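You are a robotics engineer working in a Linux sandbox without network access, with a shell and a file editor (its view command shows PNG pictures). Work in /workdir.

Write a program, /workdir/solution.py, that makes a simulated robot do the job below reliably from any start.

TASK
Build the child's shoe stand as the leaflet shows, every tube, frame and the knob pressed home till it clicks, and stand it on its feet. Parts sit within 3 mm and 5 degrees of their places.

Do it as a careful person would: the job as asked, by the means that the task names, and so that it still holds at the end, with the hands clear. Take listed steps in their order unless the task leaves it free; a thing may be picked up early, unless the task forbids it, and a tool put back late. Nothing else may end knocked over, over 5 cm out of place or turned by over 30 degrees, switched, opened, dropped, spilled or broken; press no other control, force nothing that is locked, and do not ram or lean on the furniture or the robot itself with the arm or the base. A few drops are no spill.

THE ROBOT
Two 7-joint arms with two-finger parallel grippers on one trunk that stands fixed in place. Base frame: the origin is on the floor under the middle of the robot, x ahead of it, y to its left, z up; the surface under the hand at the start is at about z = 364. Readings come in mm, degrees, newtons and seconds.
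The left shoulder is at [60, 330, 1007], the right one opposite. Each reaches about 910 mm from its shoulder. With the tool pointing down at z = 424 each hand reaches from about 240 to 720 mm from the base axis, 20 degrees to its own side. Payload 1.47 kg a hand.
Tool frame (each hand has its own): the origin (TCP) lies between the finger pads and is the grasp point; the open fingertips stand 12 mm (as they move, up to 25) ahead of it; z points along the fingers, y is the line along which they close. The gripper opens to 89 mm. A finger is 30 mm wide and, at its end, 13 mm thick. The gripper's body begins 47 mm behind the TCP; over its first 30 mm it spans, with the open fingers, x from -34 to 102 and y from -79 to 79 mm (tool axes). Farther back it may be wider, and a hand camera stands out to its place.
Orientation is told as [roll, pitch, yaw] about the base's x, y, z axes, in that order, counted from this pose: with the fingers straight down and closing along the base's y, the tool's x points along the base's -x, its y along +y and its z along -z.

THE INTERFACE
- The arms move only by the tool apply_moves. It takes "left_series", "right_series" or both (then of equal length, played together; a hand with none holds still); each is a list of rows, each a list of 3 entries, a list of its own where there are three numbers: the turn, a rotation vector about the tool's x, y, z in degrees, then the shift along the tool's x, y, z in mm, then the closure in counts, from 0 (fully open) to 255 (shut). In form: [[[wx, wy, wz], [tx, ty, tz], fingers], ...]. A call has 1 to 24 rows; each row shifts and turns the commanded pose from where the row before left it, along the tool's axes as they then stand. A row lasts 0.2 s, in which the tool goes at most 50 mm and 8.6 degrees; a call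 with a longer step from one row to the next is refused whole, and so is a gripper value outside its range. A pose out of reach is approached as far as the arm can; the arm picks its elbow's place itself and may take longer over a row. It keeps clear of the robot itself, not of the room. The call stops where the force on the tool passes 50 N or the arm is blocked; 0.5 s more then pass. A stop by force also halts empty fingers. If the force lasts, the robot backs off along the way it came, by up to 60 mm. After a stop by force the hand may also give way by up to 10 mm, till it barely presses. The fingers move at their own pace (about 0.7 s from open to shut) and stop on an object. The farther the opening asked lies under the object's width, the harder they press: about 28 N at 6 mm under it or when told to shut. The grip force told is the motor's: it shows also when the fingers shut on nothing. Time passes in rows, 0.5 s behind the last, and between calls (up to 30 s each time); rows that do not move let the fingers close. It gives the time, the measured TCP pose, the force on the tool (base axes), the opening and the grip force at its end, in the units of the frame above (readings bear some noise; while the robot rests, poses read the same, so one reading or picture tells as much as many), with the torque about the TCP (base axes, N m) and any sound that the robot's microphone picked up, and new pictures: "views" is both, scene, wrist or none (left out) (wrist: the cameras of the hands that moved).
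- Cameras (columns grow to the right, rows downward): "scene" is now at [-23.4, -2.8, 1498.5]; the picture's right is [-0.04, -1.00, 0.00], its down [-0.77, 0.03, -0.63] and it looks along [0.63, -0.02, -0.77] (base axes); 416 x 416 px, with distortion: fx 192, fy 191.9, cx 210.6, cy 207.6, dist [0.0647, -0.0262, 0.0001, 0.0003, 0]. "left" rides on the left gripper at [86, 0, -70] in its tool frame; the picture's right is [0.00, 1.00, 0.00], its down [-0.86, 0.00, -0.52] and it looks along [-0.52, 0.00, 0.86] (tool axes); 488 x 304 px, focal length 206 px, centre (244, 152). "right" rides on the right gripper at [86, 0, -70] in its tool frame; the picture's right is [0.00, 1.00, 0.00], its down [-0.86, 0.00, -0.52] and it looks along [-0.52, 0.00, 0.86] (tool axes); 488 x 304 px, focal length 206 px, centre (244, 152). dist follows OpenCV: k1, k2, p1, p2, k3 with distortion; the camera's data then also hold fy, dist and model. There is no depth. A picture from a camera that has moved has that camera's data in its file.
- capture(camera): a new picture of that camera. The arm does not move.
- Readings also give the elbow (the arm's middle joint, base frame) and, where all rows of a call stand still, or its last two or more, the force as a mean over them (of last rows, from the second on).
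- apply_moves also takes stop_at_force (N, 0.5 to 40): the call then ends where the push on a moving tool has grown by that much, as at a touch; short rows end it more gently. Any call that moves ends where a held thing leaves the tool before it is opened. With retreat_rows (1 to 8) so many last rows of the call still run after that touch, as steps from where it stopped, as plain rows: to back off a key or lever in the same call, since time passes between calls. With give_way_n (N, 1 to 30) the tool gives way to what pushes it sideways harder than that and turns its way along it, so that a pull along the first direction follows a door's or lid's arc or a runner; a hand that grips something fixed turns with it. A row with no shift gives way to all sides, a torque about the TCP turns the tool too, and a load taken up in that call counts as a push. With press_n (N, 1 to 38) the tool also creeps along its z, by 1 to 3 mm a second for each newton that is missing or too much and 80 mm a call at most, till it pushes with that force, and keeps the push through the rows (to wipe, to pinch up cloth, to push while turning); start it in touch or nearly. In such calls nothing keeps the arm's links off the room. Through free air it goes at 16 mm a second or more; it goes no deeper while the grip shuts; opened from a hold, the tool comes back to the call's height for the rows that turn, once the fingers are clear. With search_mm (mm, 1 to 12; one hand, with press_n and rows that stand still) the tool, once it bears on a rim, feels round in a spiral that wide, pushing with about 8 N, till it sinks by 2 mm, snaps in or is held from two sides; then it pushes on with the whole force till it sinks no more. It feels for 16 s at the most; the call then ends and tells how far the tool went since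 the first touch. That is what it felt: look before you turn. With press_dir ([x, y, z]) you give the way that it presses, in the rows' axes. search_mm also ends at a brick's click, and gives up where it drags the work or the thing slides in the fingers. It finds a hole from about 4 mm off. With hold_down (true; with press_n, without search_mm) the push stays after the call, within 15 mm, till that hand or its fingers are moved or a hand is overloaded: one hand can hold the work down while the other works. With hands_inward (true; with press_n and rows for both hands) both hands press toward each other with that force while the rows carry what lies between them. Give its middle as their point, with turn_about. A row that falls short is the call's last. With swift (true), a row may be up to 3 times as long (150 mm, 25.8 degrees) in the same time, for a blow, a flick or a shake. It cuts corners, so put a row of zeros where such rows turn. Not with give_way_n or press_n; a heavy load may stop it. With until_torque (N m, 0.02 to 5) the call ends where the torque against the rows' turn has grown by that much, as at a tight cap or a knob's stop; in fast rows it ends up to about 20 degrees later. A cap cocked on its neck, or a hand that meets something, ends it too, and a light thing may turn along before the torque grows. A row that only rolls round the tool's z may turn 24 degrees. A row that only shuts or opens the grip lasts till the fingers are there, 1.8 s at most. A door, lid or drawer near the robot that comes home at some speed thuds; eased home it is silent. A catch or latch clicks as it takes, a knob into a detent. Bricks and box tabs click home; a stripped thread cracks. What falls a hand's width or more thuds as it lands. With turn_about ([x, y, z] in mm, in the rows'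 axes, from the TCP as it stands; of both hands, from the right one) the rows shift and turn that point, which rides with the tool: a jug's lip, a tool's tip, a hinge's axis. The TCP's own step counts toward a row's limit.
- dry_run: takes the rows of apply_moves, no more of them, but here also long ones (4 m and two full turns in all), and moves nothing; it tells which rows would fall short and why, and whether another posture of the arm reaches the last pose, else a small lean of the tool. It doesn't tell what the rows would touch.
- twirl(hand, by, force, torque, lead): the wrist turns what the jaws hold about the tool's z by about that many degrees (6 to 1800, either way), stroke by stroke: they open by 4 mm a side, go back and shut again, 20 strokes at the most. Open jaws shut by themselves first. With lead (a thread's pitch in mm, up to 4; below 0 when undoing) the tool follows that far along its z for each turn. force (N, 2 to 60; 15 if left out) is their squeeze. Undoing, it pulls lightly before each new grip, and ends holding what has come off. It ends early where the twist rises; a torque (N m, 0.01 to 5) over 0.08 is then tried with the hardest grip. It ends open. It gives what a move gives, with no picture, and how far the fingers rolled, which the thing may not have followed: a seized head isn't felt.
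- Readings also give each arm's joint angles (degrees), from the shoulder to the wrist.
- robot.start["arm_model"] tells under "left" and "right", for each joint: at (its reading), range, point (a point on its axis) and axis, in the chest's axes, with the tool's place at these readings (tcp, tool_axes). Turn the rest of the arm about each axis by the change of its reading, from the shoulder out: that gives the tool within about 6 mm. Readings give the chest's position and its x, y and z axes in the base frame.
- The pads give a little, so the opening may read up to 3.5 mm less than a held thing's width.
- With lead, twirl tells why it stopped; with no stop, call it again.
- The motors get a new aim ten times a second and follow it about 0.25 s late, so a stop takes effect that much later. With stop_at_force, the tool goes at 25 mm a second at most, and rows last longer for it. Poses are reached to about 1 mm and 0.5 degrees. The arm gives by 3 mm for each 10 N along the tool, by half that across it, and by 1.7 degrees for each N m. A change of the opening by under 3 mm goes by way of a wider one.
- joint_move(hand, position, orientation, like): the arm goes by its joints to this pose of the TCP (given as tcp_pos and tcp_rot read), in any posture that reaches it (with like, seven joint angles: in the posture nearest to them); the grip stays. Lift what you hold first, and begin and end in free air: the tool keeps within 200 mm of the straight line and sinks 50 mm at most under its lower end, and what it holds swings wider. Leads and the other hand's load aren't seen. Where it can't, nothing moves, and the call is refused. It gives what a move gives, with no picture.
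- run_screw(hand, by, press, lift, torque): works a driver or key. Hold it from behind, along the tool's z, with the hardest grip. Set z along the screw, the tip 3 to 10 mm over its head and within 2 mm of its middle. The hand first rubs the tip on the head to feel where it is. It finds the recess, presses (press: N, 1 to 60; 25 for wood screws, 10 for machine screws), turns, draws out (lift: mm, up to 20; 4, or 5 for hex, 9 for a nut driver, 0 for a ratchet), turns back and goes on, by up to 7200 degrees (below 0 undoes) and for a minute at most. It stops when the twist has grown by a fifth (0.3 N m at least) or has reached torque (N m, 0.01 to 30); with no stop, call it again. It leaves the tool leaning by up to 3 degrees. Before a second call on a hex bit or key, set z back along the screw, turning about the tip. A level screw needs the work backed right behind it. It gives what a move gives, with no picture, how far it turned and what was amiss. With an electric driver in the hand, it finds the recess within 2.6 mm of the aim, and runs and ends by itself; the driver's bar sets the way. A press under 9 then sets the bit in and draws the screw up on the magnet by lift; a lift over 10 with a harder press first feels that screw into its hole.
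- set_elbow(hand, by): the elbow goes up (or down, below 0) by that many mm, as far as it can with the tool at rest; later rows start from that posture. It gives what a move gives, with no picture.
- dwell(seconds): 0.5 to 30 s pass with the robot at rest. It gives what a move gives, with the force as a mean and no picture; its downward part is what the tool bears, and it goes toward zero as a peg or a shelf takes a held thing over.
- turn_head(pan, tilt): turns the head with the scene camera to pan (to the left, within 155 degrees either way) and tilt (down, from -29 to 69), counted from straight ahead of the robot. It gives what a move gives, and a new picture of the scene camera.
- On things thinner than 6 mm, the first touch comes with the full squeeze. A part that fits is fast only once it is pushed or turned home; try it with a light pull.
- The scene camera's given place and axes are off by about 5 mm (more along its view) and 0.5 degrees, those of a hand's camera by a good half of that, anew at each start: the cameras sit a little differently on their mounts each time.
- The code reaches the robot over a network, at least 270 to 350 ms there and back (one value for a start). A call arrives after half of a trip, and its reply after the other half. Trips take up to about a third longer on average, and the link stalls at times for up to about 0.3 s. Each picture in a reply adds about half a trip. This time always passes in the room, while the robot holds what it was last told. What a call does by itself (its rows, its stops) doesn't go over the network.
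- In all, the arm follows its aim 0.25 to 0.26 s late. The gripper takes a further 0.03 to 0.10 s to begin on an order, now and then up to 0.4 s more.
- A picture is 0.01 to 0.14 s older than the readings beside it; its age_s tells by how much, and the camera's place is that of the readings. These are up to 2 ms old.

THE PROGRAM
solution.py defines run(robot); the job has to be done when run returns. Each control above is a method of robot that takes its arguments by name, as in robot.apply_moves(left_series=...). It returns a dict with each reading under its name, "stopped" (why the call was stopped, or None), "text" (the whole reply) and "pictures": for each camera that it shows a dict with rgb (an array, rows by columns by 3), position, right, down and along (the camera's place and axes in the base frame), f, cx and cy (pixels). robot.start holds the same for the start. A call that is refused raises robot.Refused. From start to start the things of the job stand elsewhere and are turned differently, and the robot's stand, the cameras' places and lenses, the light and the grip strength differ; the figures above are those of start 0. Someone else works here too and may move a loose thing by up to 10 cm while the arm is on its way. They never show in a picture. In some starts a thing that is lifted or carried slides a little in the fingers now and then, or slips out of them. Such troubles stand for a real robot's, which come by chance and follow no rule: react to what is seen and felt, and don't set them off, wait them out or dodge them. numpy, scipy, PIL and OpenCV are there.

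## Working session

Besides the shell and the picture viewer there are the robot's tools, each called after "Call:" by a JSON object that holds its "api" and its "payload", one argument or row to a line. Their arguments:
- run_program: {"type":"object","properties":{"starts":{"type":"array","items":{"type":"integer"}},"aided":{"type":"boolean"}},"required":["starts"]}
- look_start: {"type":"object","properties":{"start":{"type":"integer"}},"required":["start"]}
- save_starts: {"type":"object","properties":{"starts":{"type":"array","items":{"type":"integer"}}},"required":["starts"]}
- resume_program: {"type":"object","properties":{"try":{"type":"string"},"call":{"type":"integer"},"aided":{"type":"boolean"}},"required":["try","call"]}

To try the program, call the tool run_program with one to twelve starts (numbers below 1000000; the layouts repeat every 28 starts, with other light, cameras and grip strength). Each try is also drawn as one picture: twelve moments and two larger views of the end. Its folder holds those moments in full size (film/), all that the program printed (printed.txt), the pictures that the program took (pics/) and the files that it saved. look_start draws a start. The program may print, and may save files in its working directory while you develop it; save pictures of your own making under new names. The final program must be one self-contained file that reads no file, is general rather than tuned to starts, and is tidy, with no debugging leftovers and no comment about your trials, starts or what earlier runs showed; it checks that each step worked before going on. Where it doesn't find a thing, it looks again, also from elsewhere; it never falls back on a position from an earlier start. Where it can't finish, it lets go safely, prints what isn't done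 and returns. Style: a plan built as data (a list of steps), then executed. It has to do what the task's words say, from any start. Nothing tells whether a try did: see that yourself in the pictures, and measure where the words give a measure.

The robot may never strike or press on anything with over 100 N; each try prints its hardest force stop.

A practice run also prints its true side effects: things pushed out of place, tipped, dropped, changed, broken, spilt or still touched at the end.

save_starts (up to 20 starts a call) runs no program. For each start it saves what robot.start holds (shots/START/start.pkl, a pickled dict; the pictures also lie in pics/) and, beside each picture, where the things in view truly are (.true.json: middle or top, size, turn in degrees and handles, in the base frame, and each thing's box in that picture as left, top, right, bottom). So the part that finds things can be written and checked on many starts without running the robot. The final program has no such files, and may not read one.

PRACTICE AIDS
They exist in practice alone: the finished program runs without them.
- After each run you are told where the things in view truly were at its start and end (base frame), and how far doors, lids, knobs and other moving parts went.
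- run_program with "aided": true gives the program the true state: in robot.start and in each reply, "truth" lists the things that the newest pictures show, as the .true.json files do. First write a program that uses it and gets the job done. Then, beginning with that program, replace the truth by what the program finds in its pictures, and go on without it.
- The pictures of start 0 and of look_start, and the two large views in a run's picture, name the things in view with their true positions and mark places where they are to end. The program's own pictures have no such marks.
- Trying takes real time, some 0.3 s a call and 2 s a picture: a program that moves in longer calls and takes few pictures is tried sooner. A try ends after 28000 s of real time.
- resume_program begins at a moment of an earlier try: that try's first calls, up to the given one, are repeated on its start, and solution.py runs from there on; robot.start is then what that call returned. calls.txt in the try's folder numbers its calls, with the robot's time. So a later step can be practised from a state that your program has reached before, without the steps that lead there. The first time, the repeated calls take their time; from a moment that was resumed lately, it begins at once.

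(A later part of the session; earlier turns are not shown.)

```bash
cd /workdir && cat src/g_job.py
```

```text
# ------------------------------------------------------------------ the job

TUBE_OPENING, LEANING_OPENING, KNOB_OPENING, RAIL_OPENING = 44.0, 60.0, 55.0, 50.0
KNOB_GRIP = 24.0
GOOD_GRASP = 34.0


def tube_for(socket):
    return "handrail" if socket == APEX else "shelf"


class Job:
    def __init__(self, robot):
        self.link = Link(robot)
        self.arms = {name: Arm(self.link, name) for name in SIDE}
        self.bench = Bench()
        self.last_hole = None

    # ---------------------------------------------------------- moving about

    def other(self, arm):
        return self.arms["right" if arm.name == "left" else "left"]

    def way(self, arm, goal):
        bench = self.bench
        boxes = bench.boxes(bench.piece(arm.load.name) if arm.load else ()) + ([bench.table()] if bench.sides else [])
        return find_way(arm.name, arm.aim, goal, arm.balls, boxes)

    def travel(self, arm, goal, **options):
        """Takes a hand and its load to a pose, after the other hand has made way."""
        self.park(self.other(arm))
        way = self.way(arm, goal)
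        if gap(arm.pose, goal)[0] > 60 and ((arm.strained and not arm.load) or not arm.can_follow(*way)):
            log('  unwind', arm.name, arm.reading("joint angles"), arm.strained)  # DEV
            self.park(arm)
            way = self.way(arm, goal)
        arm.go(*way, **options)

    def park(self, arm):
        """Takes a hand aside and unwinds its arm."""
        if gap(arm.pose, arm.rest)[0] > 10:
            try:
                arm.go(*self.way(arm, arm.rest), step=48, angle=8.4)
            except Trouble as error:  # DEV
                log('  park trouble', error, arm.reading("joint angles"))  # DEV
                arm.move(shifted(arm.aim, x=-40, z=max(40, 1180 - arm.aim[2, 3])))  # DEV
                arm.swing(arm.rest)  # DEV
            except Trouble:
                arm.move(shifted(arm.aim, x=-40, z=max(40, 1180 - arm.aim[2, 3])))
                arm.swing(arm.rest)
        if arm.strained or (arm.twist > 20 and not arm.load):
            with contextlib.suppress(Trouble):
                arm.swing(arm.rest)

    def holder(self, name):
        return next((arm for arm in self.arms.values() if arm.holds and arm.load.name == name), None)

    # ---------------------------------------------------------- looking

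    def look(self, arm):
        view = arm.look()
        if arm.holds and arm.load.name in self.bench.poses:
            self.bench.move(arm.load.name, arm.pose @ arm.load.pose)
        return view

    def overview(self, x=375, azimuth=0, tilt=52):
        """A view of the whole table, from the nearer empty hand held high."""
        arm = min(self.arms.values(), key=lambda arm: (arm.load is not None, abs(arm.pose[1, 3])))
        self.travel(arm, tool_at([x, arm.side * 50, 1290], azimuth, tilt), step=48, angle=8.4)
        view = arm.look()
        with contextlib.suppress(Trouble):
            arm.swing(arm.rest)
        return view

    def rough_layout(self, view):
        found = {colour: search(view, colour, self.bench.z)[0] for colour in FRAMES}
        boards = sorted(search(view, "board", self.bench.z, count=2), key=lambda item: -item[1][1, 3])
        found.update(zip(SIDE, boards))
        if len(found) < 5 or min(score for score, _ in found.values()) < 0.06:
            return None
        return {name: pose for name, (_, pose) in found.items()}

    def survey(self):
        bench = self.bench
        for arm in self.arms.values():
            arm.swing(arm.rest)
        for elsewhere in ((), (450, 10, 50), (420, -10, 60)):
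            scene = self.overview(*elsewhere)
            rough = self.rough_layout(scene)
            if rough:
                break
        else:
            raise Trouble("the frames and the boards were not all found")
        bench.poses = dict(rough)
        middle = (rough["left"][:3, 3] + rough["right"][:3, 3]) / 2
        all_views = []
        for arm in sorted(self.arms.values(), key=lambda arm: arm.eye is not scene.eye):
            views = []
            for x, y, distance, azimuth, tilt in ((70, 190, 400, 0, 31), (30, 60, 340, -85, 28),
                                                  (30, 150, 340, 55, 25), (80, 130, 380, -20, 55)):
                self.travel(arm, tool_looking(middle + [x, arm.side * y, 0], distance, arm.side * azimuth, tilt),
                            step=48, angle=8.4)
                views.append(arm.look())
            self.park(arm)
            for name, pose in bench.poses.items():
                if arm.side * (pose[1, 3] - middle[1]) > -100:
                    fit = bench.spot(views[0], name, pose[:3, 3], 130)
                    bench.poses[name] = fit.pose if fit else pose
            bench.calibrate(views)
            bench.read_stock(views, arm.name)
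            all_views += views
        bench.near, bench.far, bench.sides, bench.leaflet = table_limits(
            scene, bench.z, middle[1], [box_corners(item) for item in bench.things()])
        self.note_knob(all_views)
        log({k: np.round(six(v)[[0, 1, 2, 5]], 1).tolist() for k, v in bench.poses.items()}, bench.near, bench.far, bench.sides, bench.leaflet)  # DEV

    def note_knob(self, views):
        """Looks for the knob on the boards; it counts as found where two views agree."""
        bench = self.bench
        fits = [bench.spot(view, "knob", bench.poses[board][:3, 3], 135) for view in views for board in SIDE]
        poses = [fit.pose for fit in fits if fit]
        agreed = [pose for pose in poses if sum(gap(pose, other)[0] < 5 for other in poses) > 1]
        log('knobs', [np.round(p[:3, 3]).tolist() for p in poses])  # DEV
        if agreed or poses:
            bench.poses["knob"] = (agreed or poses)[0]

    def places_for(self, name):
        """Where to look for a thing: where it was, where it seems to be from above, then all over the table."""
        bench = self.bench
        last = bench.middle(name, bench.poses[name]) if name in bench.poses else bench.astray.get(name)
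        if last is not None:
            yield last
        if name not in TUBE_WIDTH:
            for pose in bench.guesses(self.overview(), name)[:3]:
                yield pose[:3, 3]
        sweep = [np.array([x, y, bench.z]) for y in np.linspace(bench.sides[0] + 130, bench.sides[1] - 130, 5)
                 for x in (bench.near + 100, bench.far - 120)]
        yield from sorted(sweep, key=lambda place: 0 if last is None else norm(place - last))

    def views_of(self, place, name):
        """Views of a place from up to three sides."""
        arm = next((arm for arm in self.arms.values() if arm.load), self.arms["left" if place[1] > 0 else "right"])
        azimuth = outward(arm.name, place)
        for ahead, aside in ((0, 0), (-70, 110), (-70, -110)):
            target = apply(flat(*place, azimuth), [ahead, arm.side * aside, 0])
            tools = [tool_looking(target, distance, azimuth, tilt) for distance in (290, 350, 420) for tilt in (32, 42, 52, 62)]
            tool = next((tool for tool in tools if spare_reach(arm.name, tool) > 10
                         and room([tool], arm.balls, self.bench.boxes([name]), arm.name) > 25), None)
            if tool is not None:
                self.travel(arm, tool)
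                yield self.look(arm)

    def find(self, name):
        """Looks for a thing that is not where it was; returns the views in which it was found."""
        bench = self.bench
        for place in self.places_for(name):
            views = self.views_of(place, name)
            if name in bench.astray and name != "knob":
                fit = bench.spot_slanted(list(views), name, place)
            else:
                fit = next(filter(None, (bench.spot(view, name, place, 220) for view in views)), None)
            log('  find', name, place, *((six(fit.pose), fit.count, fit.share) if fit else [None]))  # DEV
            if fit:
                bench.move(name, fit.pose)
                return [trace.view for trace in fit.traces]
        raise Missing(f"{NAMES[name]} was not found")

    def approach(self, name, choose):
        """Brings a hand to where choose() wants it, looks, and goes on till the thing stays put."""
        bench, sure = self.bench, False
        if name not in bench.poses:
            self.find(name)
        for _ in range(5):
            arm, hover, choice = choose()
            before = bench.poses[name]
            self.travel(arm, hover)
            shown = bench.update(self.look(arm), name)
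            if not shown and not sure:
                self.find(name)
            distance, turned = gap(before, bench.poses[name])
            if (shown or sure) and distance < 12 and turned < 5:
                return arm, choice
            sure = distance < 5 and turned < 2
        raise Trouble(f"{NAMES[name]} did not stay in place")

    def review(self):
        """Checks from above that no frame or board has been moved, and finds those that have."""
        bench, view = self.bench, self.overview()
        for name in [name for name in (*FRAMES, *SIDE) if name not in (*bench.built, *bench.astray)]:
            x, y = bench.poses[name][:2, 3]
            there = search(view, kind(name), bench.z, (x - 12, x + 12, y - 12, y + 12))[0][0]
            best, pose = search(view, kind(name), bench.z, (x - 130, x + 130, y - 130, y + 130))[0]
            log('  review', name, there, best, gap(pose, bench.poses[name])[0])  # DEV
            if best > 1.3 * there:
                if name in SIDE and abs(wrap(yaw_of(pose) - yaw_of(bench.poses[name]))) > 90:
                    pose = pose @ flat(0, 0, 0, 180)
                bench.poses[name] = pose
                self.find(name)

    # ---------------------------------------------------------- taking and pressing home

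    def take(self, arm, tool, name, width, pose):
        """Comes straight down on a part that lies at this pose, and grips it."""
        high = arm.pose[2, 3] - tool[2, 3]
        arm.settle(shifted(tool, z=high), within=1.0)
        if arm.press(high, 4, step=5) and arm.pose[2, 3] > tool[2, 3] + 4:
            arm.go(shifted(arm.aim, z=50))
            raise NoHold(f"something was in the way of the {arm.name} hand")
        opening = opening_at(arm.closure)
        arm.grip(SHUT)
        arm.load = Load(name, width, inv(arm.pose) @ pose, opening)
        log('  took', name, arm.opening, six(inv(tool) @ arm.pose))  # DEV
        if not arm.holds:
            arm.release(60)
            raise NoHold(f"the {arm.name} hand did not get hold of {NAMES[name]}")
        arm.load.pose[1, 3] -= (inv(arm.pose) @ tool)[1, 3]

    def press_home(self, arm, home, clear, forces):
        """Lowers the load, from so far over its home, till it clicks. Returns whether it did."""
        tool, heard = home @ inv(arm.load.pose), self.link.snaps()

        def high():
            return arm.pose[2, 3] - tool[2, 3]

        def ended():
            return self.link.snaps() > heard or not arm.holds or high() < -8

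        def press(force):
            arm.press(high() + 4 + force, force)
            log('  press', force, arm.pose[:3, 3] - tool[:3, 3], arm.force, arm.opening, self.link.snaps() - heard)  # DEV

        arm.settle(shifted(tool, z=clear))
        for force in forces:
            press(force)
            if not ended() and high() > 7:      # it stands on a rim
                arm.move(arm.aim, rest=2, press_n=12, search_mm=7, press_dir=(-arm.aim[2, :3]).tolist())
                arm.aim = arm.pose
                log('  search', arm.pose[:3, 3] - tool[:3, 3], arm.force, self.link.snaps() - heard, self.link.state['text'][-90:].replace('\n', ' '))  # DEV
            if ended() or high() > 7:
                break
        else:                                   # it is in, but cocked: it rights itself if let go for a moment
            arm.grip(closure_for(arm.load.width + 10))
            arm.move(shifted(tool, z=high()), step=5)
            arm.grip(SHUT)
            log('  regrip', arm.opening)  # DEV
            if not ended():
                press(forces[-1])
        if self.link.snaps() == heard:
            arm.go(shifted(arm.pose, z=clear + 5 - high()), step=15)
        return self.link.snaps() > heard

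    # ---------------------------------------------------------- frames

    def plan_frame(self, colour, goal):
        """A hand, a grasp and a way for a frame: to its goal, or else to where it can be gripped better."""
        bench = self.bench
        start, boxes = bench.poses[colour], bench.boxes([colour])
        for worst in (GOOD_GRASP, np.inf):
            plan = plan_carry(colour, start, goal, boxes, worst)
            if plan:
                return plan, goal
            for place in itertools.islice(bench.free_places(colour, start), 60):
                plan = plan_carry(colour, place, goal, boxes, worst - 2) and plan_carry(colour, start, place, boxes)
                if plan:
                    return plan, place
        raise Trouble(f"no way was found for {NAMES[colour]}")

    def see_load(self, arm):
        """Corrects how a frame lies in the fingers; returns the view."""
        view, name = arm.look(), arm.load.name
        fit = self.bench.fit([view], name, arm.pose @ arm.load.pose, FREE)
        if not fit.good(90, 0.7):
            slides = [rigid(turn([0, angle, 0]), [x, 0, 0]) for angle in range(-25, 26, 5) for x in (-10, 0, 10)]
            fit = max([fit] + [self.bench.fit([view], name, arm.pose @ slide @ arm.load.pose, FREE) for slide in slides],
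                      key=lambda fit: fit.count * fit.share)
        log('  in hand', six(inv(arm.pose) @ fit.pose @ inv(arm.load.pose)), fit.count, fit.share, arm.opening)  # DEV
        if not arm.holds or not fit.good(60, 0.5):
            raise Trouble(f"{NAMES[name]} is not as it should be in the fingers")
        arm.load.pose = inv(arm.pose) @ fit.pose
        self.bench.move(name, fit.pose)
        return view

    def carry_frame(self, colour, goal):
        """Takes a frame to just over its goal, laying it down on the way if need be."""
        bench = self.bench

        def choose():
            (hand, grasp, way), end = self.plan_frame(colour, goal)
            log('  plan', hand, grasp[:3, 3], heading(grasp[:3, 1]) + 90, np.degrees(np.arccos(-grasp[2, 2])), len(way), six(end))  # DEV
            self.arms[hand].closure = closure_for(BAR_OPENING)
            return self.arms[hand], shifted(bench.poses[colour], z=45) @ grasp, (grasp, way, end)

        for _ in range(3):
            arm, (grasp, way, end) = self.approach(colour, choose)
            pose = bench.poses[colour]
            self.take(arm, pose @ grasp, colour, BAR, pose)
            way = [shifted(pose, z=way[1][2, 3] - way[0][2, 3])] + way[2:]
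            arm.go(way[0] @ inv(arm.load.pose), step=20)
            self.see_load(arm)
            arm.go(*[step @ inv(arm.load.pose) for step in between(way, 30, 7)], step=50, angle=8)
            if end is goal:
< truncated lines 304-371 >
..., places, opening)
        arm, owner = self.arms[hand], place[0]
        arm.closure = closure_for(opening)
        self.approach(owner, lambda: (arm, shifted(bench.seat(*place) @ tool, z=50), None))
        pose = bench.seat(*place)
        if owner in SIDE and bench.stock[owner].pop(place[1], None):
            self.last_hole, bench.astray[name] = place, pose[:3, 3]
        self.take(arm, pose @ tool, name, TUBE_WIDTH[name], pose)
        arm.go(shifted(arm.aim, z=50), step=15)
        return arm

    def pick_up_tube(self, name):
        """Takes a tube that lies about; returns the hand that holds it."""
        bench, views = self.bench, self.find(name)
        for _ in range(3):
            plan = plan_pickup(name, bench.poses[name], bench.z, bench.boxes([name]))
            if not plan:
                raise Trouble(f"{NAMES[name]} lies where no hand can take it")
            hand, before, grasp, opening = plan
            arm = self.arms[hand]
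            arm.closure = closure_for(opening)
            self.travel(arm, shifted(lying_grasp(before, bench.z, *grasp), z=60))
            views.append(arm.look())
            pose = bench.fit(views, name, before, FREE).pose
            pose = bench.poses[name] = flat(*pose[:3, 3], heading(pose[:3, 2])) @ rigid(turn([0, lean_of(pose), 0]))
            log('  pickup', hand, grasp, opening, tube_truth(self, name, before), tube_truth(self, name, pose))  # DEV
            if norm(bench.middle(name, pose) - bench.middle(name, before)) < 8:
                break
        self.take(arm, lying_grasp(pose, bench.z, *grasp), name, TUBE_WIDTH[name], pose)
        arm.go(shifted(arm.aim, z=60), step=15)
        return arm

    def hand_over(self, giver, over):
        """Passes a tube that is held crosswise to the other hand, which is to take it over this place."""
        bench, load, taker = self.bench, giver.load, self.other(giver)
        offer, grasp = plan_handover(giver.name, taker.name, load.pose, least_tilt(taker.name, [over]) or 55,
                                     np.array([590, 0, bench.z + 430]))
        self.travel(giver, offer)
        tool = giver.pose @ load.pose @ grasp
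        taker.closure = closure_for(LEANING_OPENING)
        taker.go(tool @ flat(0, 0, -70, 0))
        taker.go(tool, step=10)
        taker.grip(SHUT)
        taker.load = Load(load.name, load.width, inv(grasp), TUBE_OPENING)
        log('  handover', taker.opening, giver.opening, six(inv(tool) @ taker.pose), taker.force, giver.reading("joint angles"), taker.reading("joint angles"))  # DEV
        if not taker.holds:
            taker.release(70, straight_up=False)
            raise NoHold(f"the {taker.name} hand did not get hold of {NAMES[load.name]}")
        giver.release(70, straight_up=False)
        del bench.poses[load.name]
        return taker

    def take_tube(self, colour, socket):
        """Takes a new tube; or one that was lost, which may have dropped into its hole or its socket."""
        bench, name = self.bench, tube_for(socket)
        if name not in bench.astray:
            return self.draw_tube(colour, socket, [(board, place) for board in SIDE
                                                   for place, there in bench.stock[board].items() if there == name])
        if name not in bench.poses:
            for place, opening in ((self.last_hole, TUBE_OPENING), ((colour, socket), LEANING_OPENING)):
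                with contextlib.suppress(NoHold):
                    return self.draw_tube(colour, socket, [place], opening)
        return self.hand_over(self.pick_up_tube(name), bench.over(colour, socket))

    def fit_upright(self, arm, colour, home, clear):
        """Presses a held tube or the knob home at a place on a frame, and lets go."""
        bench, load = self.bench, arm.load

        def aim():
            """The load's pose when it is home, spun so that the hand has room."""
            pose = bench.poses[colour] @ home
            spin = -facing(arm.name, pose @ inv(load.pose))
            poses = [pose @ flat(0, 0, 0, spin + turned) for turned in (0, 15, -15, 30, -30)]
            return max(poses, key=lambda pose: min(4, spare_reach(arm.name, pose @ inv(load.pose)), room(
                [pose @ inv(load.pose)], hand_balls(load.opening), bench.boxes([load.name]), arm.name)))

        for _ in range(4):
            self.approach(colour, lambda: (arm, shifted(aim(), z=clear + 25) @ inv(load.pose), None))
            if self.press_home(arm, aim(), clear, (10, 20)):
                return arm.release(45, straight_up=lean_of(arm.aim) > 115)
        raise Trouble(f"{NAMES[load.name]} did not click home")

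    def fit_tube(self, colour, socket):
        arm = self.holder(tube_for(socket)) or self.take_tube(colour, socket)
        self.fit_upright(arm, colour, inv(self.bench.poses[colour]) @ self.bench.seat(colour, socket), 22)
        self.bench.filled[colour].add(socket)

    # ---------------------------------------------------------- the knob

    def take_knob(self, home):
        bench = self.bench
        if "knob" in bench.astray:      # it may have dropped onto its peg
            bench.poses.setdefault("knob", shifted(bench.poses["red"] @ home, z=2))

        def grasp():
            cap = apply(bench.poses["knob"], [0, 0, KNOB_GRIP])
            places = [shifted(bench.poses["red"] @ home, z=KNOB_GRIP + 45)[:3, 3], cap]
            choices = [(tilt + 0.1 * abs(turned) + 0.02 * abs(cap[1] - SHOULDER[hand][1]), hand,
                        tool_at(cap, outward(hand, cap) + turned, tilt) @ rigid(None, [0, 0, -8]))
                       for hand in SIDE for turned in (0, 30, -30, 60, -60, 90, -90)
                       for tilt in range(least_tilt(hand, places, tilts=range(20, 60, 5)) or 60, 60, 5)]
            for _, hand, tool in sorted(choices, key=lambda item: item[0]):
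                if spare_reach(hand, tool) > 10 and room([tool, shifted(tool, z=35), shifted(tool, z=70)],
                                                         hand_balls(KNOB_OPENING), bench.boxes(["knob"]), hand) > 3:
                    self.arms[hand].closure = closure_for(KNOB_OPENING)
                    return self.arms[hand], shifted(tool, z=55), inv(bench.poses["knob"]) @ tool
            raise Trouble("the knob is out of reach")

        arm, tool = self.approach("knob", grasp)
        pose = bench.poses["knob"]
        self.take(arm, pose @ tool, "knob", KNOB_WIDTH, pose)
        arm.go(shifted(arm.aim, z=50), step=20)
        return arm

    def fit_knob(self):
        bench = self.bench
        home = flat(*SOCKETS[APEX], BOSS_HEIGHT["red"], 0)
        self.fit_upright(self.holder("knob") or self.take_knob(home), "red", home, 18)
        bench.poses["knob"] = bench.poses["red"] @ home
        bench.built.append("knob")

    # ---------------------------------------------------------- raising the stand

    def plan_raising(self):
        """The hand, its pose in front of the handrail, and its grasp in the blue frame's axes."""
        bench = self.bench
        base = bench.poses["blue"]
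        way = raising_way(base, bench.standing_place())
        choices = []
        for hand, height, turned, tilt in itertools.product(SIDE, (190, 115), (0, 10, 20, 30, 40), (85, 95, 105, 112, 120)):
            grasp = tool_at([*SOCKETS[APEX], height], 180 - SIDE[hand] * turned, tilt)
            spare = min(spare_reach(hand, way[-1] @ grasp), 45)
            if spare > 5:
                choices.append((0.4 * turned + 0.2 * abs(tilt - 100) + 25 * (height < 150) - 0.4 * spare, hand, grasp))
        for _, hand, grasp in sorted(choices, key=lambda item: item[0])[:40]:
            arm, ready = self.arms[hand], base @ grasp @ rigid(None, [0, 0, -70])
            approach = find_way(hand, arm.aim, ready, hand_balls(RAIL_OPENING), bench.boxes())
            if arm.can_follow(*approach, *[pose @ grasp for pose in way[::2]]):
                log('  raise', hand, grasp[:3, 3], heading(grasp[:3, 1]) + 90, np.degrees(np.arccos(-grasp[2, 2])))  # DEV
                return arm, ready, grasp
        raise Trouble("no hand can raise the stand")

    def see_stand(self):
        """Finds from above how the stand rests; returns whether it is on its feet."""
        bench, view = self.bench, self.overview()
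        middle = apply(bench.poses["blue"], [0, 0, STAND_LENGTH / 2])
        attitudes = [flat(0, 0, 0, 0), rigid(turn([0, -90, 0]), [STAND_LENGTH / 2, 0, -FOOT])]
        points = frame_balls("blue")[:, :3]

        def score(poses):
            return sum(np.minimum(view.sample(view.map(colour), view.project(
                (poses[:, None, :3, :3] @ (points + [0, 0, LEVEL[colour]])[None, :, :, None])[..., 0]
                + poses[:, None, :3, 3])), 0.4).mean(1) for colour in ("blue", "red"))

        along = heading(bench.poses["blue"][:3, 1]) - 90
        turned = np.array([flat(0, 0, bench.z, along + yaw) @ attitude for yaw in range(-30, 31, 6) for attitude in attitudes])
        batches = [shifted(turned, middle[0] + x, middle[1] + y) for x in range(-160, 161, 8) for y in range(-80, 81, 8)]
        poses, scores = np.vstack(batches), np.concatenate([score(batch) for batch in batches])
        log('  stand seen', scores.max(), six(poses[scores.argmax()]))  # DEV
        if scores.max() < 0.35:
            raise Trouble("the stand was not found on its feet or lying as it was built")
        bench.move("blue", poses[scores.argmax()])
        return lean_of(bench.poses["blue"]) > 45

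    def raise_stand(self):
        bench = self.bench
        if self.see_stand():
            return
        self.find("red")
        for arm in self.arms.values():
            self.park(arm)
        arm, ready, grasp = self.plan_raising()
        arm.closure = closure_for(RAIL_OPENING)
        self.travel(arm, ready)
        base = bench.poses["blue"]
        if arm.move(base @ grasp, step=5, stop_at_force=4):
            arm.go(ready)
            raise Trouble("something was in the way of the hand at the handrail")
        arm.grip(SHUT)
        arm.load = Load("red", TUBE_WIDTH["handrail"], inv(arm.pose) @ bench.poses["red"], RAIL_OPENING + 4)
        if not arm.holds:
            raise Trouble("the hand did not get hold of the handrail")
        way = [pose @ flat(0, 0, LEVEL["red"], 0) for pose in raising_way(base, bench.standing_place())]
        arm.go(*[pose @ inv(arm.load.pose) for pose in way[1:]], step=30, angle=5.1)
        for _ in range(3):
            self.see_load(arm)
            if gap(bench.poses["red"], way[-1])[1] < 2.5:
                break
            arm.move(way[-1] @ inv(arm.load.pose), step=15, angle=3)
        arm.press(STAND_LIFT + 20, 3)
        log('  down', six(inv(way[-1]) @ arm.pose @ arm.load.pose), arm.force)  # DEV
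        bench.move("red", shifted(way[-1], z=-STAND_LIFT))
        arm.release(80, straight_up=False)
        if not self.see_stand():
            raise Trouble("the stand is not on its feet")

    # ---------------------------------------------------------- trouble

    def put_down(self, arm):
        """Brings a load down on the table, on a free place if it can get to one, and lets go."""
        bench, load = self.bench, arm.load
        boxes = bench.boxes([load.name])

        def suits(place):
            tools = [shifted(place, z=z) @ inv(load.pose) for z in (0, 30, 60)]
            return spare_reach(arm.name, tools[0]) > 5 and room(tools, hand_balls(load.opening), boxes, arm.name) > 8

        if load.name not in bench.built:
            place = next(filter(suits, bench.free_places(load.name, arm.pose @ load.pose)), None)
            if place is not None:
                with contextlib.suppress(Trouble):
                    self.travel(arm, shifted(place, z=FRAME_HOVER) @ inv(load.pose))
        for _ in range(4):
            if not arm.holds or arm.press(100, 3, step=4):
                break
        if not arm.holds:
            raise Trouble(f"{NAMES[load.name]} slipped from the fingers")
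        pose = arm.pose @ load.pose
        bench.move(load.name, pose if load.name in bench.built else bench.resting(load.name, pose))
        arm.release(70, straight_up=load.name not in bench.built)

    def note_loss(self, arm):
        bench, name = self.bench, arm.load.name
        if name not in bench.built:
            place = np.array([*(arm.pose @ arm.load.pose)[:2, 3], bench.z])
            bench.astray[name] = (place + bench.astray.get(name, place)) / 2
            bench.poses.pop(name, None)
        arm.release(60, straight_up=name not in bench.built)

    def recover(self, keep):
        """Takes the hands away; a well held tube or the knob may be kept for another attempt."""
        for arm in self.arms.values():
            if arm.load:  # DEV
                log('  recover', arm.load.name, arm.opening, six(arm.pose))  # DEV
                arm.look()  # DEV
            if arm.holds and not (keep and (arm.load.name == "knob" or arm.load.name not in self.bench.poses)):
                with contextlib.suppress(Trouble):
                    self.put_down(arm)
            if arm.load and not arm.holds:
                self.note_loss(arm)
            self.park(arm)


SOCKET_NAMES = ("a lower shelf tube", "the other lower shelf tube", "an upper shelf tube",
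                "the other upper shelf tube", "a handrail tube")


def tube_steps(colour, order):
    return [(f"press {SOCKET_NAMES[i]} into {NAMES[colour]}", Job.fit_tube, (colour, socket))
            for i, socket in enumerate(order)]


PLAN = [
    ("find the parts", Job.survey, ()),
    ("lay the blue frame in front", Job.lay_base, ()),
    *tube_steps("blue", (0, 1, 2, 3, APEX)),
    ("press the white frame on", Job.fit_frame, ("white",)),
    *tube_steps("white", (1, 0, 3, 2, APEX)),
    ("press the red frame on", Job.fit_frame, ("red",)),
    ("press the knob on", Job.fit_knob, ()),
    ("stand it on its feet", Job.raise_stand, ()),
]
ATTEMPTS = 5


def carry_out(job, action, arguments):
    """Does one step, again if need be. Returns what went wrong in the end, or None."""
    trouble = None
    for attempt in range(ATTEMPTS):
        try:
            action(job, *arguments)
            job.bench.astray.clear()
            return None
        except Trouble as error:
            trouble = error
            log('TROUBLE', job.link.robot.n, error)  # DEV
        last = attempt == ATTEMPTS - 1 or isinstance(trouble, Missing)
        with contextlib.suppress(Trouble):
            job.recover(keep=not last)
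        if last:
            break
    return trouble


def run(robot):
    job = Job(robot)
    for number, (text, action, arguments) in enumerate(PLAN):
        if dev_step(job, number, text): continue  # DEV
        trouble = carry_out(job, action, arguments)
        if trouble:
            print(f"Stopped: {trouble}. Not done: " + "; ".join(step[0] for step in PLAN[number:]) + ".")
            return
    print("The shoe stand is built and stands on its feet.")
```

```bash
cd /workdir && sed -n 298,378p src/g_job.py; cat dev/wrap.py dev/inj.py dev/ed.py dev/mk.py dev/sum.sh dev/story.sh
```

```text
            self.take(arm, pose @ grasp, colour, BAR, pose)
            way = [shifted(pose, z=way[1][2, 3] - way[0][2, 3])] + way[2:]
            arm.go(way[0] @ inv(arm.load.pose), step=20)
            self.see_load(arm)
            arm.go(*[step @ inv(arm.load.pose) for step in between(way, 30, 7)], step=50, angle=8)
            if end is goal:
                return arm
            self.lay_down(arm, end)
        raise Trouble(f"{NAMES[colour]} could not be brought to its place")

    def lay_down(self, arm, pose):
        """Lays the frame that hovers over this place on the table."""
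        colour = arm.load.name
        self.see_load(arm)
        arm.go(shifted(pose, z=10) @ inv(arm.load.pose))
        arm.press(16, 3)
        self.bench.poses[colour] = pose
        arm.release(70)
        if not self.bench.update(arm.look(), colour):
            self.find(colour)

    def lay_base(self):
        bench = self.bench
        site = bench.choose_site()
        self.lay_down(self.carry_frame("blue", site), site)
        if gap(bench.poses["blue"], site)[0] > 20:
            raise Trouble("the blue frame is not where it should lie")
        bench.built.append("blue")

    def fit_frame(self, colour):
        bench, below = self.bench, self.bench.built[-1]
        self.review()
        arm = self.carry_frame(colour, shifted(bench.poses["blue"], z=LEVEL[colour]))

        def home():
            return shifted(bench.poses["blue"], z=LEVEL[colour])

        for _ in range(5):
            if not bench.update(self.see_load(arm), below):
                self.find(below)
            if gap(home(), shifted(arm.pose @ arm.load.pose, z=-FRAME_HOVER))[0] > 12:
                self.travel(arm, shifted(home(), z=FRAME_HOVER) @ inv(arm.load.pose))
            elif self.press_home(arm, home(), 17, (5, 10, 18)):
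                break
        else:
            raise Trouble(f"{NAMES[colour]} did not click home")
        bench.poses[colour] = home()
        bench.built.append(colour)
        arm.release(70)
        bench.update(arm.look(), colour)

    # ---------------------------------------------------------- tubes

    def choose_tube(self, colour, socket, places, opening):
        """(hand, place, tool in the tube's axes) for the handiest of the tubes that stand at these places."""
        bench, choices = self.bench, []
        for hand, place, turned in itertools.product(SIDE, places, (0, 30, -30, 60, -60)):
            seat, owner = bench.seat(*place), place[0]
            top = apply(seat, [0, 0, TUBE_GRIP])
            azimuth = yaw_of(seat) + 180 * (abs(wrap(yaw_of(seat) - outward(hand, top))) > 90) + turned
            tilts = least_tilt(hand, [bench.over(colour, socket)]), least_tilt(hand, [top, top + [0, 0, 50]], azimuth)
            if all(tilts):
                cost = max(tilts) + 0.3 * abs(turned) + 0.02 * SIDE.get(owner, -SIDE[hand]) * top[1] \
                    + 25 * (hand != owner) + 22 * ((owner == "left") != (colour == "blue"))
                choices.append((cost, hand, place, tool_at(top, azimuth, max(tilts))))
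        for _, hand, place, tool in sorted(choices, key=lambda item: item[0]):
            if room([tool, shifted(tool, z=25), shifted(tool, z=50)], hand_balls(opening), bench.boxes(), hand) > 1:
                return hand, place, inv(bench.seat(*place)) @ tool
        raise NoHold("no tube is left within reach")

    def draw_tube(self, colour, socket, places, opening=TUBE_OPENING):
        """Draws a tube for a socket from one of these places; returns the hand that holds it."""
        bench, name = self.bench, tube_for(socket)
        hand, place, tool = self.choose_tube(colour, socket, places, opening)
        arm, owner = self.arms[hand], place[0]
        arm.closure = closure_for(opening)
        self.approach(owner, lambda: (arm, shifted(bench.seat(*place) @ tool, z=50), None))
        pose = bench.seat(*place)
        if owner in SIDE and bench.stock[owner].pop(place[1], None):
            self.last_hole, bench.astray[name] = place, pose[:3, 3]
        self.take(arm, pose @ tool, name, TUBE_WIDTH[name], pose)


import pickle,time,base64
STATE = __STATE__
T0=time.time()
LOG=open('log.txt','w')
def log(*a): print(*[np.round(x,2) if isinstance(x,(float,np.ndarray,np.floating)) else x for x in a],flush=True,file=LOG)
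import warnings; warnings.simplefilter('ignore')
def six(T): return np.r_[T[:3,3],Rotation.from_matrix(T[:3,:3]).as_euler('xyz',degrees=True)]
np.set_printoptions(suppress=True,linewidth=200)
class Rec:
    def __init__(s,robot): s.r=robot; s.log=[]; s.start=robot.start; s.Refused=robot.Refused; s.n=0; s.first=0
    def __getattr__(s,name):
        f=getattr(s.r,name)
        def g(**k):
            s.n+=1
            r=f(**k); s.log.append((s.n,name,k,r))
            if 'heard' in r['text']: log('   #',s.n,[l for l in r['text'].split('\n') if 'heard' in l])
            if r.get('stopped') and 'as much as was asked' not in str(r['stopped']): log('   #',s.n,'STOP',r['stopped'])
            return r
        return g
def tube_truth(job,name,pose):
    m=apply(pose,[0,0,70]); T=[t for n,nm,k,r in job.link.robot.log[-1:] for t in r.get('truth') or [] if t['name']==name+' tube']
    if not T: return np.round(m),round(lean_of(pose))
    t=min(T,key=lambda t:norm(m-t['centre'])); d=apply(inv(flat(*m,heading(pose[:3,2]))),t['centre'])
    return 'at %s off %s lean %.0f/%.0f'%(np.round(m).astype(int),np.round(d).astype(int),90-abs(90-lean_of(pose)),90-abs(90-t.get('tilt',0)))
def dump(job,number):
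    return dict(number=number,n=job.link.robot.n,bench=job.bench.__dict__,arms={h:(a.eye.__dict__,a.offset,a.closure) for h,a in job.arms.items()})
def dev_step(job,number,text):
    rec=job.link.robot
    if number==0 and STATE:
        st=pickle.loads(base64.b64decode(STATE)); rec.first=st['number']; rec.n=st['n']
        job.bench.__dict__.update(st['bench'])
        for h,(e,o,c) in st['arms'].items():
            a=job.arms[h]; a.eye.__dict__.update(e); a.offset=o; a.closure=c; a.aim=a.pose
    if number<rec.first: return True
    log('==',number,text,'call',rec.n,'t',job.link.state.get('clock'),round(time.time()-T0))
    pickle.dump(dump(job,number),open(f'state{rec.n}.pkl','wb'))
real_run=run
def run(robot):
    rec=Rec(robot)
    try: real_run(rec); log('end',rec.n,round(time.time()-T0))
    finally: pickle.dump(rec.log,open('log.pkl','wb'))
import sys,pickle,subprocess
def build(modes):
    subprocess.run(['python','/workdir/dev/mk.py','/workdir/dev/wrap.py'])
    M={}
    for s,(m,last) in modes.items():
        st=pickle.load(open(f'/workdir/shots/{s}/start.pkl','rb')); M[tuple(st['left_tcp_pos']+st['right_tcp_pos'])]=(s,m,last)
    assert len(M)==len(modes)
    open('/workdir/solution.py','a').write(f'\nMODES={M!r}\n'+open('/workdir/dev/inj_body.py').read()); print(list(modes))
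def sub(p,a,b,new):
    s=open(p).read(); i=s.index(a); j=s.index(b,i) if b else len(s); open(p,'w').write(s[:i]+new+s[j:])
def rep(p,a,b):
    s=open(p).read(); assert a in s,(p,a); open(p,'w').write(s.replace(a,b))
A,P,V,D,E,B,J=['/workdir/src/'+n+'.py' for n in 'a_core b_parts c_vision d_plan e_arm f_bench g_job'.split()]
import sys,glob,base64
# mk.py wrapper [state.pkl]
src=''.join(open(f).read() for f in sorted(glob.glob('/workdir/src/*.py')))
w=open(sys.argv[1]).read()
w=w.replace('__STATE__',repr(base64.b64encode(open(sys.argv[2],'rb').read()).decode()) if len(sys.argv)>2 else 'None')
open('/workdir/solution.py','w').write(src+w)
for r in "$@"; do echo "$r $(grep -c "heard: snap" $r/log.txt) $(tail -1 $r/log.txt) | $(tail -1 $r/printed.txt | cut -c1-90)"; grep -E "TROUBLE|STOP|spotted|  search|heard: [^s]|, [^s].*'\]$" $r/log.txt | grep -v "^calib" | cut -c1-${W:-170} | head -${N:-8} | sed 's/^/      /'; done
for r in "$@"; do echo "--- $r"; awk '/^==/{on=0; hdr=$0} /DROP|LEAN|TROUBLE/{if(!on){print hdr; on=1}} on' $r/log.txt | grep -v "   see \|recover \|heard: snap\|^==.*end" | grep -v "${X:-slanted\|took\|  press \|unwind\|find .* None\|review\|in hand}" | sed 's/  */ /g' | cut -c1-${W:-150} | uniq; done
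```

```bash
cd /workdir && ls runs | tail -30; cat dev/calls.py dev/pics.py dev/t9.py dev/replay.py; grep -n "knob" -A12 runs/022_start50037/log.txt | tail -80
```

```text
020_start50026
020_start50027
020_start50028
020_start50029
020_start50030
020_start50031
021_start50020
021_start50021
021_start50022
021_start50025
021_start50026
021_start50029
021_start50032
021_start50033
021_start50034
021_start50035
021_start50036
021_start50037
022_start50020
022_start50021
022_start50022
022_start50024
022_start50026
022_start50029
022_start50032
022_start50033
022_start50034
022_start50035
022_start50036
022_start50037
import pickle,sys,numpy as np,glob
run,a,b=sys.argv[1],int(sys.argv[2]),int(sys.argv[3])
L=pickle.load(open(glob.glob(f'/workdir/runs/{run}/log.pkl')[0],'rb'))
for n,name,k,r in L:
    if a<=n<=b:
        h='left' if 'left_series' in k or k.get('hand',k.get('camera'))=='left' else 'right'
        ex=[l[:230] for l in r['text'].split('\n') if ('short' in l or 'stopped' in l or 'heard' in l) and 'as much as was asked' not in l]
        if name=='capture':
            print(n,'capture',[(t['name'][:7],[round(x) for x in t['centre']],t.get('yaw')) for t in r.get('truth') or [] if any(w in t['name'] for w in sys.argv[4:])]); continue
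        f=lambda v:None if v is None else [round(x) for x in v]
        print(n,name[:5],h[0],len(k.get(h+'_series',[])),k.get('stop_at_force',''),'*' if r.get('stopped') else '',f(r.get(h+'_tcp_pos')),f(r.get(h+'_tcp_rot')),'F',f(r.get(h+'_force')),r.get(h+'_opening'),'J',f(r.get(h+'_joint angles')),*ex)
import pickle,sys,cv2,numpy as np
# pics.py run:n,n,n run:n ...
ims=[]
for a in sys.argv[1:]:
    run,ns=a.split(':'); L={n:(name,k,r) for n,name,k,r in pickle.load(open(f'/workdir/runs/{run}/log.pkl','rb'))}
    for n in map(int,ns.split(',')):
        while L[n][0]!='capture': n+=1
        im=cv2.cvtColor(np.asarray(L[n][2]['pictures'][L[n][1]['camera']]['rgb']),cv2.COLOR_RGB2BGR).copy()
        cv2.putText(im,f'{run[-5:]}:{n}',(4,14),0,0.5,(0,255,255),1); ims.append(im)
c=min(3,len(ims)); ims+=[ims[0]*0]*(-len(ims)%c)
cv2.imwrite('/tmp/a.png',np.vstack([np.hstack(ims[i:i+c]) for i in range(0,len(ims),c)]))
import sys,pickle,glob,time
exec(''.join(l for f in sorted(glob.glob('/workdir/src/*.py')) for l in open(f) if not l.rstrip().endswith('# DEV')))
np.set_printoptions(suppress=True,linewidth=200)
def load(c):
    b=Bench(); b.__dict__.update(c['bench']); vs=[]
    for d in c['views']:
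        v=View.__new__(View); v.__dict__.update(d); v.rgb=v.rgb.astype('float32'); v.maps={}; e=Eye(); e.__dict__.update(d['eye']); v.eye=e; vs.append(v)
    return b,vs
def cases(pat='*'):
    for f in sorted(glob.glob(f'/workdir/cases/{pat}.pkl')):
        for c in pickle.load(open(f,'rb')): yield f[-9:-4]+':'+str(c['n']),c
if __name__=='__main__':
    ims=[]
    for tag,c in cases(sys.argv[1]):
        b,vs=load(c); F=[]; real=Bench.fit
        if c['name'] in FRAMES: continue
        def fit(self,*a,**k): f=real(self,*a,**k); F.append(f); return f
        Bench.fit=fit; t0=time.time(); r=b.spot_slanted(vs,c['name'],c['around']); Bench.fit=real
        T=c['truth'][0]['centre'] if c['truth'] else [0,0,0]
        ok=[f for f in F if f.count and abs(lean_of(f.pose)-90)<35 and room([f.pose], tube_balls(c['name']), [*b.boxes([c['name']]), b.table()]) > -6]
        d=lambda f:norm(b.middle(c['name'],f.pose)-T)
        tr=max([f for f in ok if d(f)<12],key=lambda f:f.count*f.share,default=None); fa=max([f for f in ok if d(f)>60],key=lambda f:f.count*f.share,default=None)
        g=lambda f:'--' if f is None else '%d %.2f %s'%(f.count,f.share,np.round(b.middle(c['name'],f.pose)).astype(int))
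        print(tag,'dist %.0f'%norm((np.array(T)-c['around'])[:2]),'found' if r else 'NONE ','true',g(tr),'| false',g(fa),'%.0fs'%(time.time()-t0))
        if tr and tr.share<0.8:
            row=[]
            for t in tr.traces:
                p=t.view.project(b.middle(c['name'],tr.pose)[None])[0].astype(int); im=cv2.resize(t.view.rgb.astype('uint8'),None,fx=2,fy=2,interpolation=cv2.INTER_CUBIC)
                for q,e in zip(t.pixels,t.errors(tr.pose)): cv2.circle(im,tuple(np.round(q*2+0.5).astype(int)),0,(0,255,0) if abs(e)<1 else (255,0,0),-1)
                im=np.pad(im,((300,300),(300,300),(0,0))); x,y=p*2+300; row.append(im[y-120:y+120,x-120:x+120])
            ims.append(np.hstack(row+[row[0]*0]*(3-len(row))))
    ims+=[ims[0]*0]*(len(ims)%2); cv2.imwrite('/tmp/a.png',np.vstack([np.hstack(ims[i:i+2]) for i in range(0,len(ims),2)])[...,::-1])
import sys,pickle,os,copy
sol,run_=sys.argv[1:3]; tag=os.path.basename(run_); s=tag.split('start')[1]
L=pickle.load(open(run_+'/log.pkl','rb')); src=open(sol).read()
os.makedirs('/tmp/rp/'+tag,exist_ok=True); st=pickle.load(open(f'/workdir/shots/{s}/start.pkl','rb')); os.chdir('/tmp/rp/'+tag)
exec(src)
class Fake:
    class Refused(Exception): pass
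    start=st; i=0
    def __getattr__(s,name):
        def f(**k):
            n,nm,kk,r=L[Fake.i]; Fake.i+=1; assert nm==name,(n,nm,name); return r
        return f
real=Bench.spot_slanted; C=[]
def hook(self,views,name,around):
    T=[t for n,nm,k,r in L[max(0,Fake.i-40):Fake.i+40] if nm=='capture' for t in r.get('truth') or [] if t.get('tilt',0)>20 and 'tube' in t['name']]
    C.append(dict(bench=copy.deepcopy(self.__dict__),views=[{k:(v if k!='eye' else dict(v.__dict__)) for k,v in w.__dict__.items() if k!='maps'} for w in views],name=name,around=around,n=Fake.i,
      truth=[t for n,nm,k,r in L[max(0,Fake.i-9):Fake.i] if nm=='capture' for t in r.get('truth') or [] if (t.get('tilt',0)>20 and 'tube' in t['name'] and name in TUBE_WIDTH) or (name in t['name'] and name in FRAMES)][-1:]))
    for v in C[-1]['views']: v['rgb']=v['rgb'].astype('uint8')
    return real(self,views,name,around)
Bench.spot_slanted=hook
PF=Job.plan_frame; PP=plan_pickup; D=[]
def pf(self,colour,goal):
    if colour in self.bench.astray:
        D.append(('frame',copy.deepcopy(self.bench.__dict__),colour,goal))
        if len(sys.argv)>3 and colour!='white' or tag.endswith('50021'): raise KeyError('stop')
    return PF(self,colour,goal)
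Job.plan_frame=pf
def plan_pickup(*a): D.append(('tube',*a)); return PP(*a)
try: run(Fake())
except Exception as e: print('ERR',repr(e))
pickle.dump(C,open(f'/workdir/cases/{tag}.pkl','wb')); print(tag,len(C))
pickle.dump(D,open(f'/workdir/cases/{tag}.plan','wb'))
--
108:== 14 press the knob on call 257 t 454.2 737
109:   see knob 33 0.92 [ 0.32 -0.16 -0.  ]
110:  took knob 26.4 [-1.57  0.31  2.78  0.07 -0.2  -0.19]
111-   see red 459 0.94 [-0.36 -0.16  0.18]
112-  press 10 [ 1.76  0.75 11.74] [-0.3 -0.8  1.3] 26.8 0
113-   # 274 STOP stopped in row 3 (right hand): it sank and bears again, or is held from two sides; the commanded pose is now the measured one
114-  search [-1.74 -3.05  1.14] [ 0.4 -0.7  2.3] 0 ank and bears again, or is held from two sides; the commanded pose is now the measured one
115-  press 20 [-1.74 -3.25  0.94] [-0.8  1.1  2.7] 26.8 0
116-  regrip 26.2
117-  press 20 [0.16 0.45 0.54] [-0.4 -0.7  2.1] 26.2 0
118-   see red 467 0.91 [1.96 3.05 0.17]
119-  press 10 [-0.74  0.47  0.83] [-0.4 -0.1  0.8] 26.2 0
120-  press 20 [-0.04  0.77  0.63] [-0.8 -0.5  1.4] 26.2 0
121-  regrip 27.0
122-  press 20 [-0.04  0.07  0.53] [-0.6 -0.4  2.2] 27.0 0
--
133:TROUBLE 313 the knob did not click home
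134:  recover knob 26.3 [ 521.44  -25.09 1089.15  179.7   -19.3    18.  ]
135-   see red 437 0.93 [2.17 0.7  0.75]
136-  press 10 [-0.08  0.69  8.75] [0.4 0.2 1.3] 26.7 0
137-   # 323 STOP stopped in row 3 (right hand): it sank and bears again, or is held from two sides; the commanded pose is now the measured one
138-  search [-1.88 -1.01  0.05] [-0.5 -1.5  0.6] 0 ank and bears again, or is held from two sides; the commanded pose is now the measured one
139-  press 20 [-1.98 -0.71  0.15] [ 0.9 -1.1  2.4] 26.7 0
140-  regrip 27.1
141-  press 20 [ 1.02  0.89 -0.35] [-1.6  0.6  1.1] 27.1 0
142-   see red 450 0.95 [2.36 0.51 0.3 ]
143-  press 10 [ 0.79 -0.61 -0.03] [ 0.  -0.1  1.4] 27.1 0
144-  press 20 [0.99 0.69 0.17] [-2.   0.6  0.7] 27.1 0
145-  regrip 26.5
146-  press 20 [-0.31 -1.01 -0.83] [-1.3 -1.2  1.7] 26.5 0
--
157:TROUBLE 363 the knob did not click home
158:  recover knob 26.3 [ 513.89  -29.56 1090.76  179.9   -19.2    18.6 ]
159-   see red 451 0.95 [-1.27 -1.2   0.38]
160-  press 10 [-1.89 -0.99 -2.13] [-0.1  0.6  0.6] 26.3 0
161-  press 20 [-1.99 -0.69 -2.33] [1.1 1.1 1.3] 26.3 0
162-  regrip 26.5
163-  press 20 [-0.39  0.41 -2.23] [-1.6 -1.3  3.1] 26.5 0
164-   see red 446 0.94 [-1.34 -0.95  0.23]
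165-  press 10 [ 0.28  0.63 -1.82] [-0.6 -0.6  0.7] 26.5 0
166-  press 20 [ 0.58  0.23 -2.02] [-1.2  0.9  1.3] 26.5 0
167-  regrip 26.5
168-  press 20 [ 1.08 -0.07 -2.32] [-1.  -0.6  1.7] 26.5 0
169-   see red 448 0.96 [-3.42 -0.77  0.29]
170-  press 10 [ 0.12  0.4  -2.22] [-0.4  1.   0.2] 26.5 0
--
179:TROUBLE 414 the knob did not click home
180:  recover knob 26.3 [ 523.34  -25.53 1089.66 -179.8   -18.7    18.  ]
181-   see red 464 0.97 [ 2.6 -0.3  0.8]
182-  press 10 [-1.23 -1.19 -0.8 ] [ 1.  -0.2 -0.3] 26.3 0
183-  press 20 [-1.73 -1.29 -1.  ] [-0.9 -1.4  1.1] 26.3 0
184-  regrip 27.2
185-  press 20 [ 1.17  0.71 -0.6 ] [-0.8 -0.7  2.4] 27.2 0
186-   see red 451 0.96 [ 2.57 -2.11  1.18]
187-  press 10 [-0.07 -0.65  8.64] [ 0.5 -0.3  0.7] 27.2 0
188-   # 435 STOP stopped in row 3 (right hand): it sank and bears again, or is held from two sides; the commanded pose is now the measured one
189-  search [-0.47 -0.65 -0.26] [ 0.3 -0.7  0.1] 0 ank and bears again, or is held from two sides; the commanded pose is now the measured one
190-  press 20 [-0.37 -0.15 -0.26] [-2.  -0.5  0.8] 27.2 0
191-  regrip 27.4
192-  press 20 [-0.17 -0.55 -0.46] [-1.7 -1.7  2.5] 27.4 0
--
204:TROUBLE 464 the knob did not click home
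205:  recover knob 26.5 [ 513.3   -28.19 1089.89  179.7   -19.4    18.3 ]
206-   see red 450 0.97 [ 0.23  0.42 -0.04]
207-  press 10 [ 0.13  0.73 -1.08] [-0.7 -0.3  0.4] 26.5 0
208-  press 20 [ 1.73  1.33 -1.28] [-1.5  0.4  2.6] 26.5 0
209-  regrip 26.5
210-  press 20 [-0.07 -1.27 -2.48] [-1.1 -0.9  3.2] 26.5 0
211-   see red 440 0.94 [-2.16  0.01  0.52]
212-  press 10 [-0.38  0.4  -1.75] [-0.6 -0.6  0.1] 26.5 0
213-  press 20 [-0.68  0.2  -1.75] [-0.7  0.   2.2] 26.5 0
214-  regrip 26.8
215-  press 20 [-0.28  0.2  -2.65] [-1.4 -1.4  3.1] 26.8 0
216-   see red 456 0.96 [-2.54 -0.49  0.05]
217-  press 10 [ 1.19 -1.9   6.26] [-0.7 -1.4  1.6] 26.8 0
--
226:TROUBLE 511 the knob did not click home
227:  recover knob 27.4 [ 516.85  -31.87 1089.48 -179.8   -19.2    18.  ]
228-end 518 1708
```

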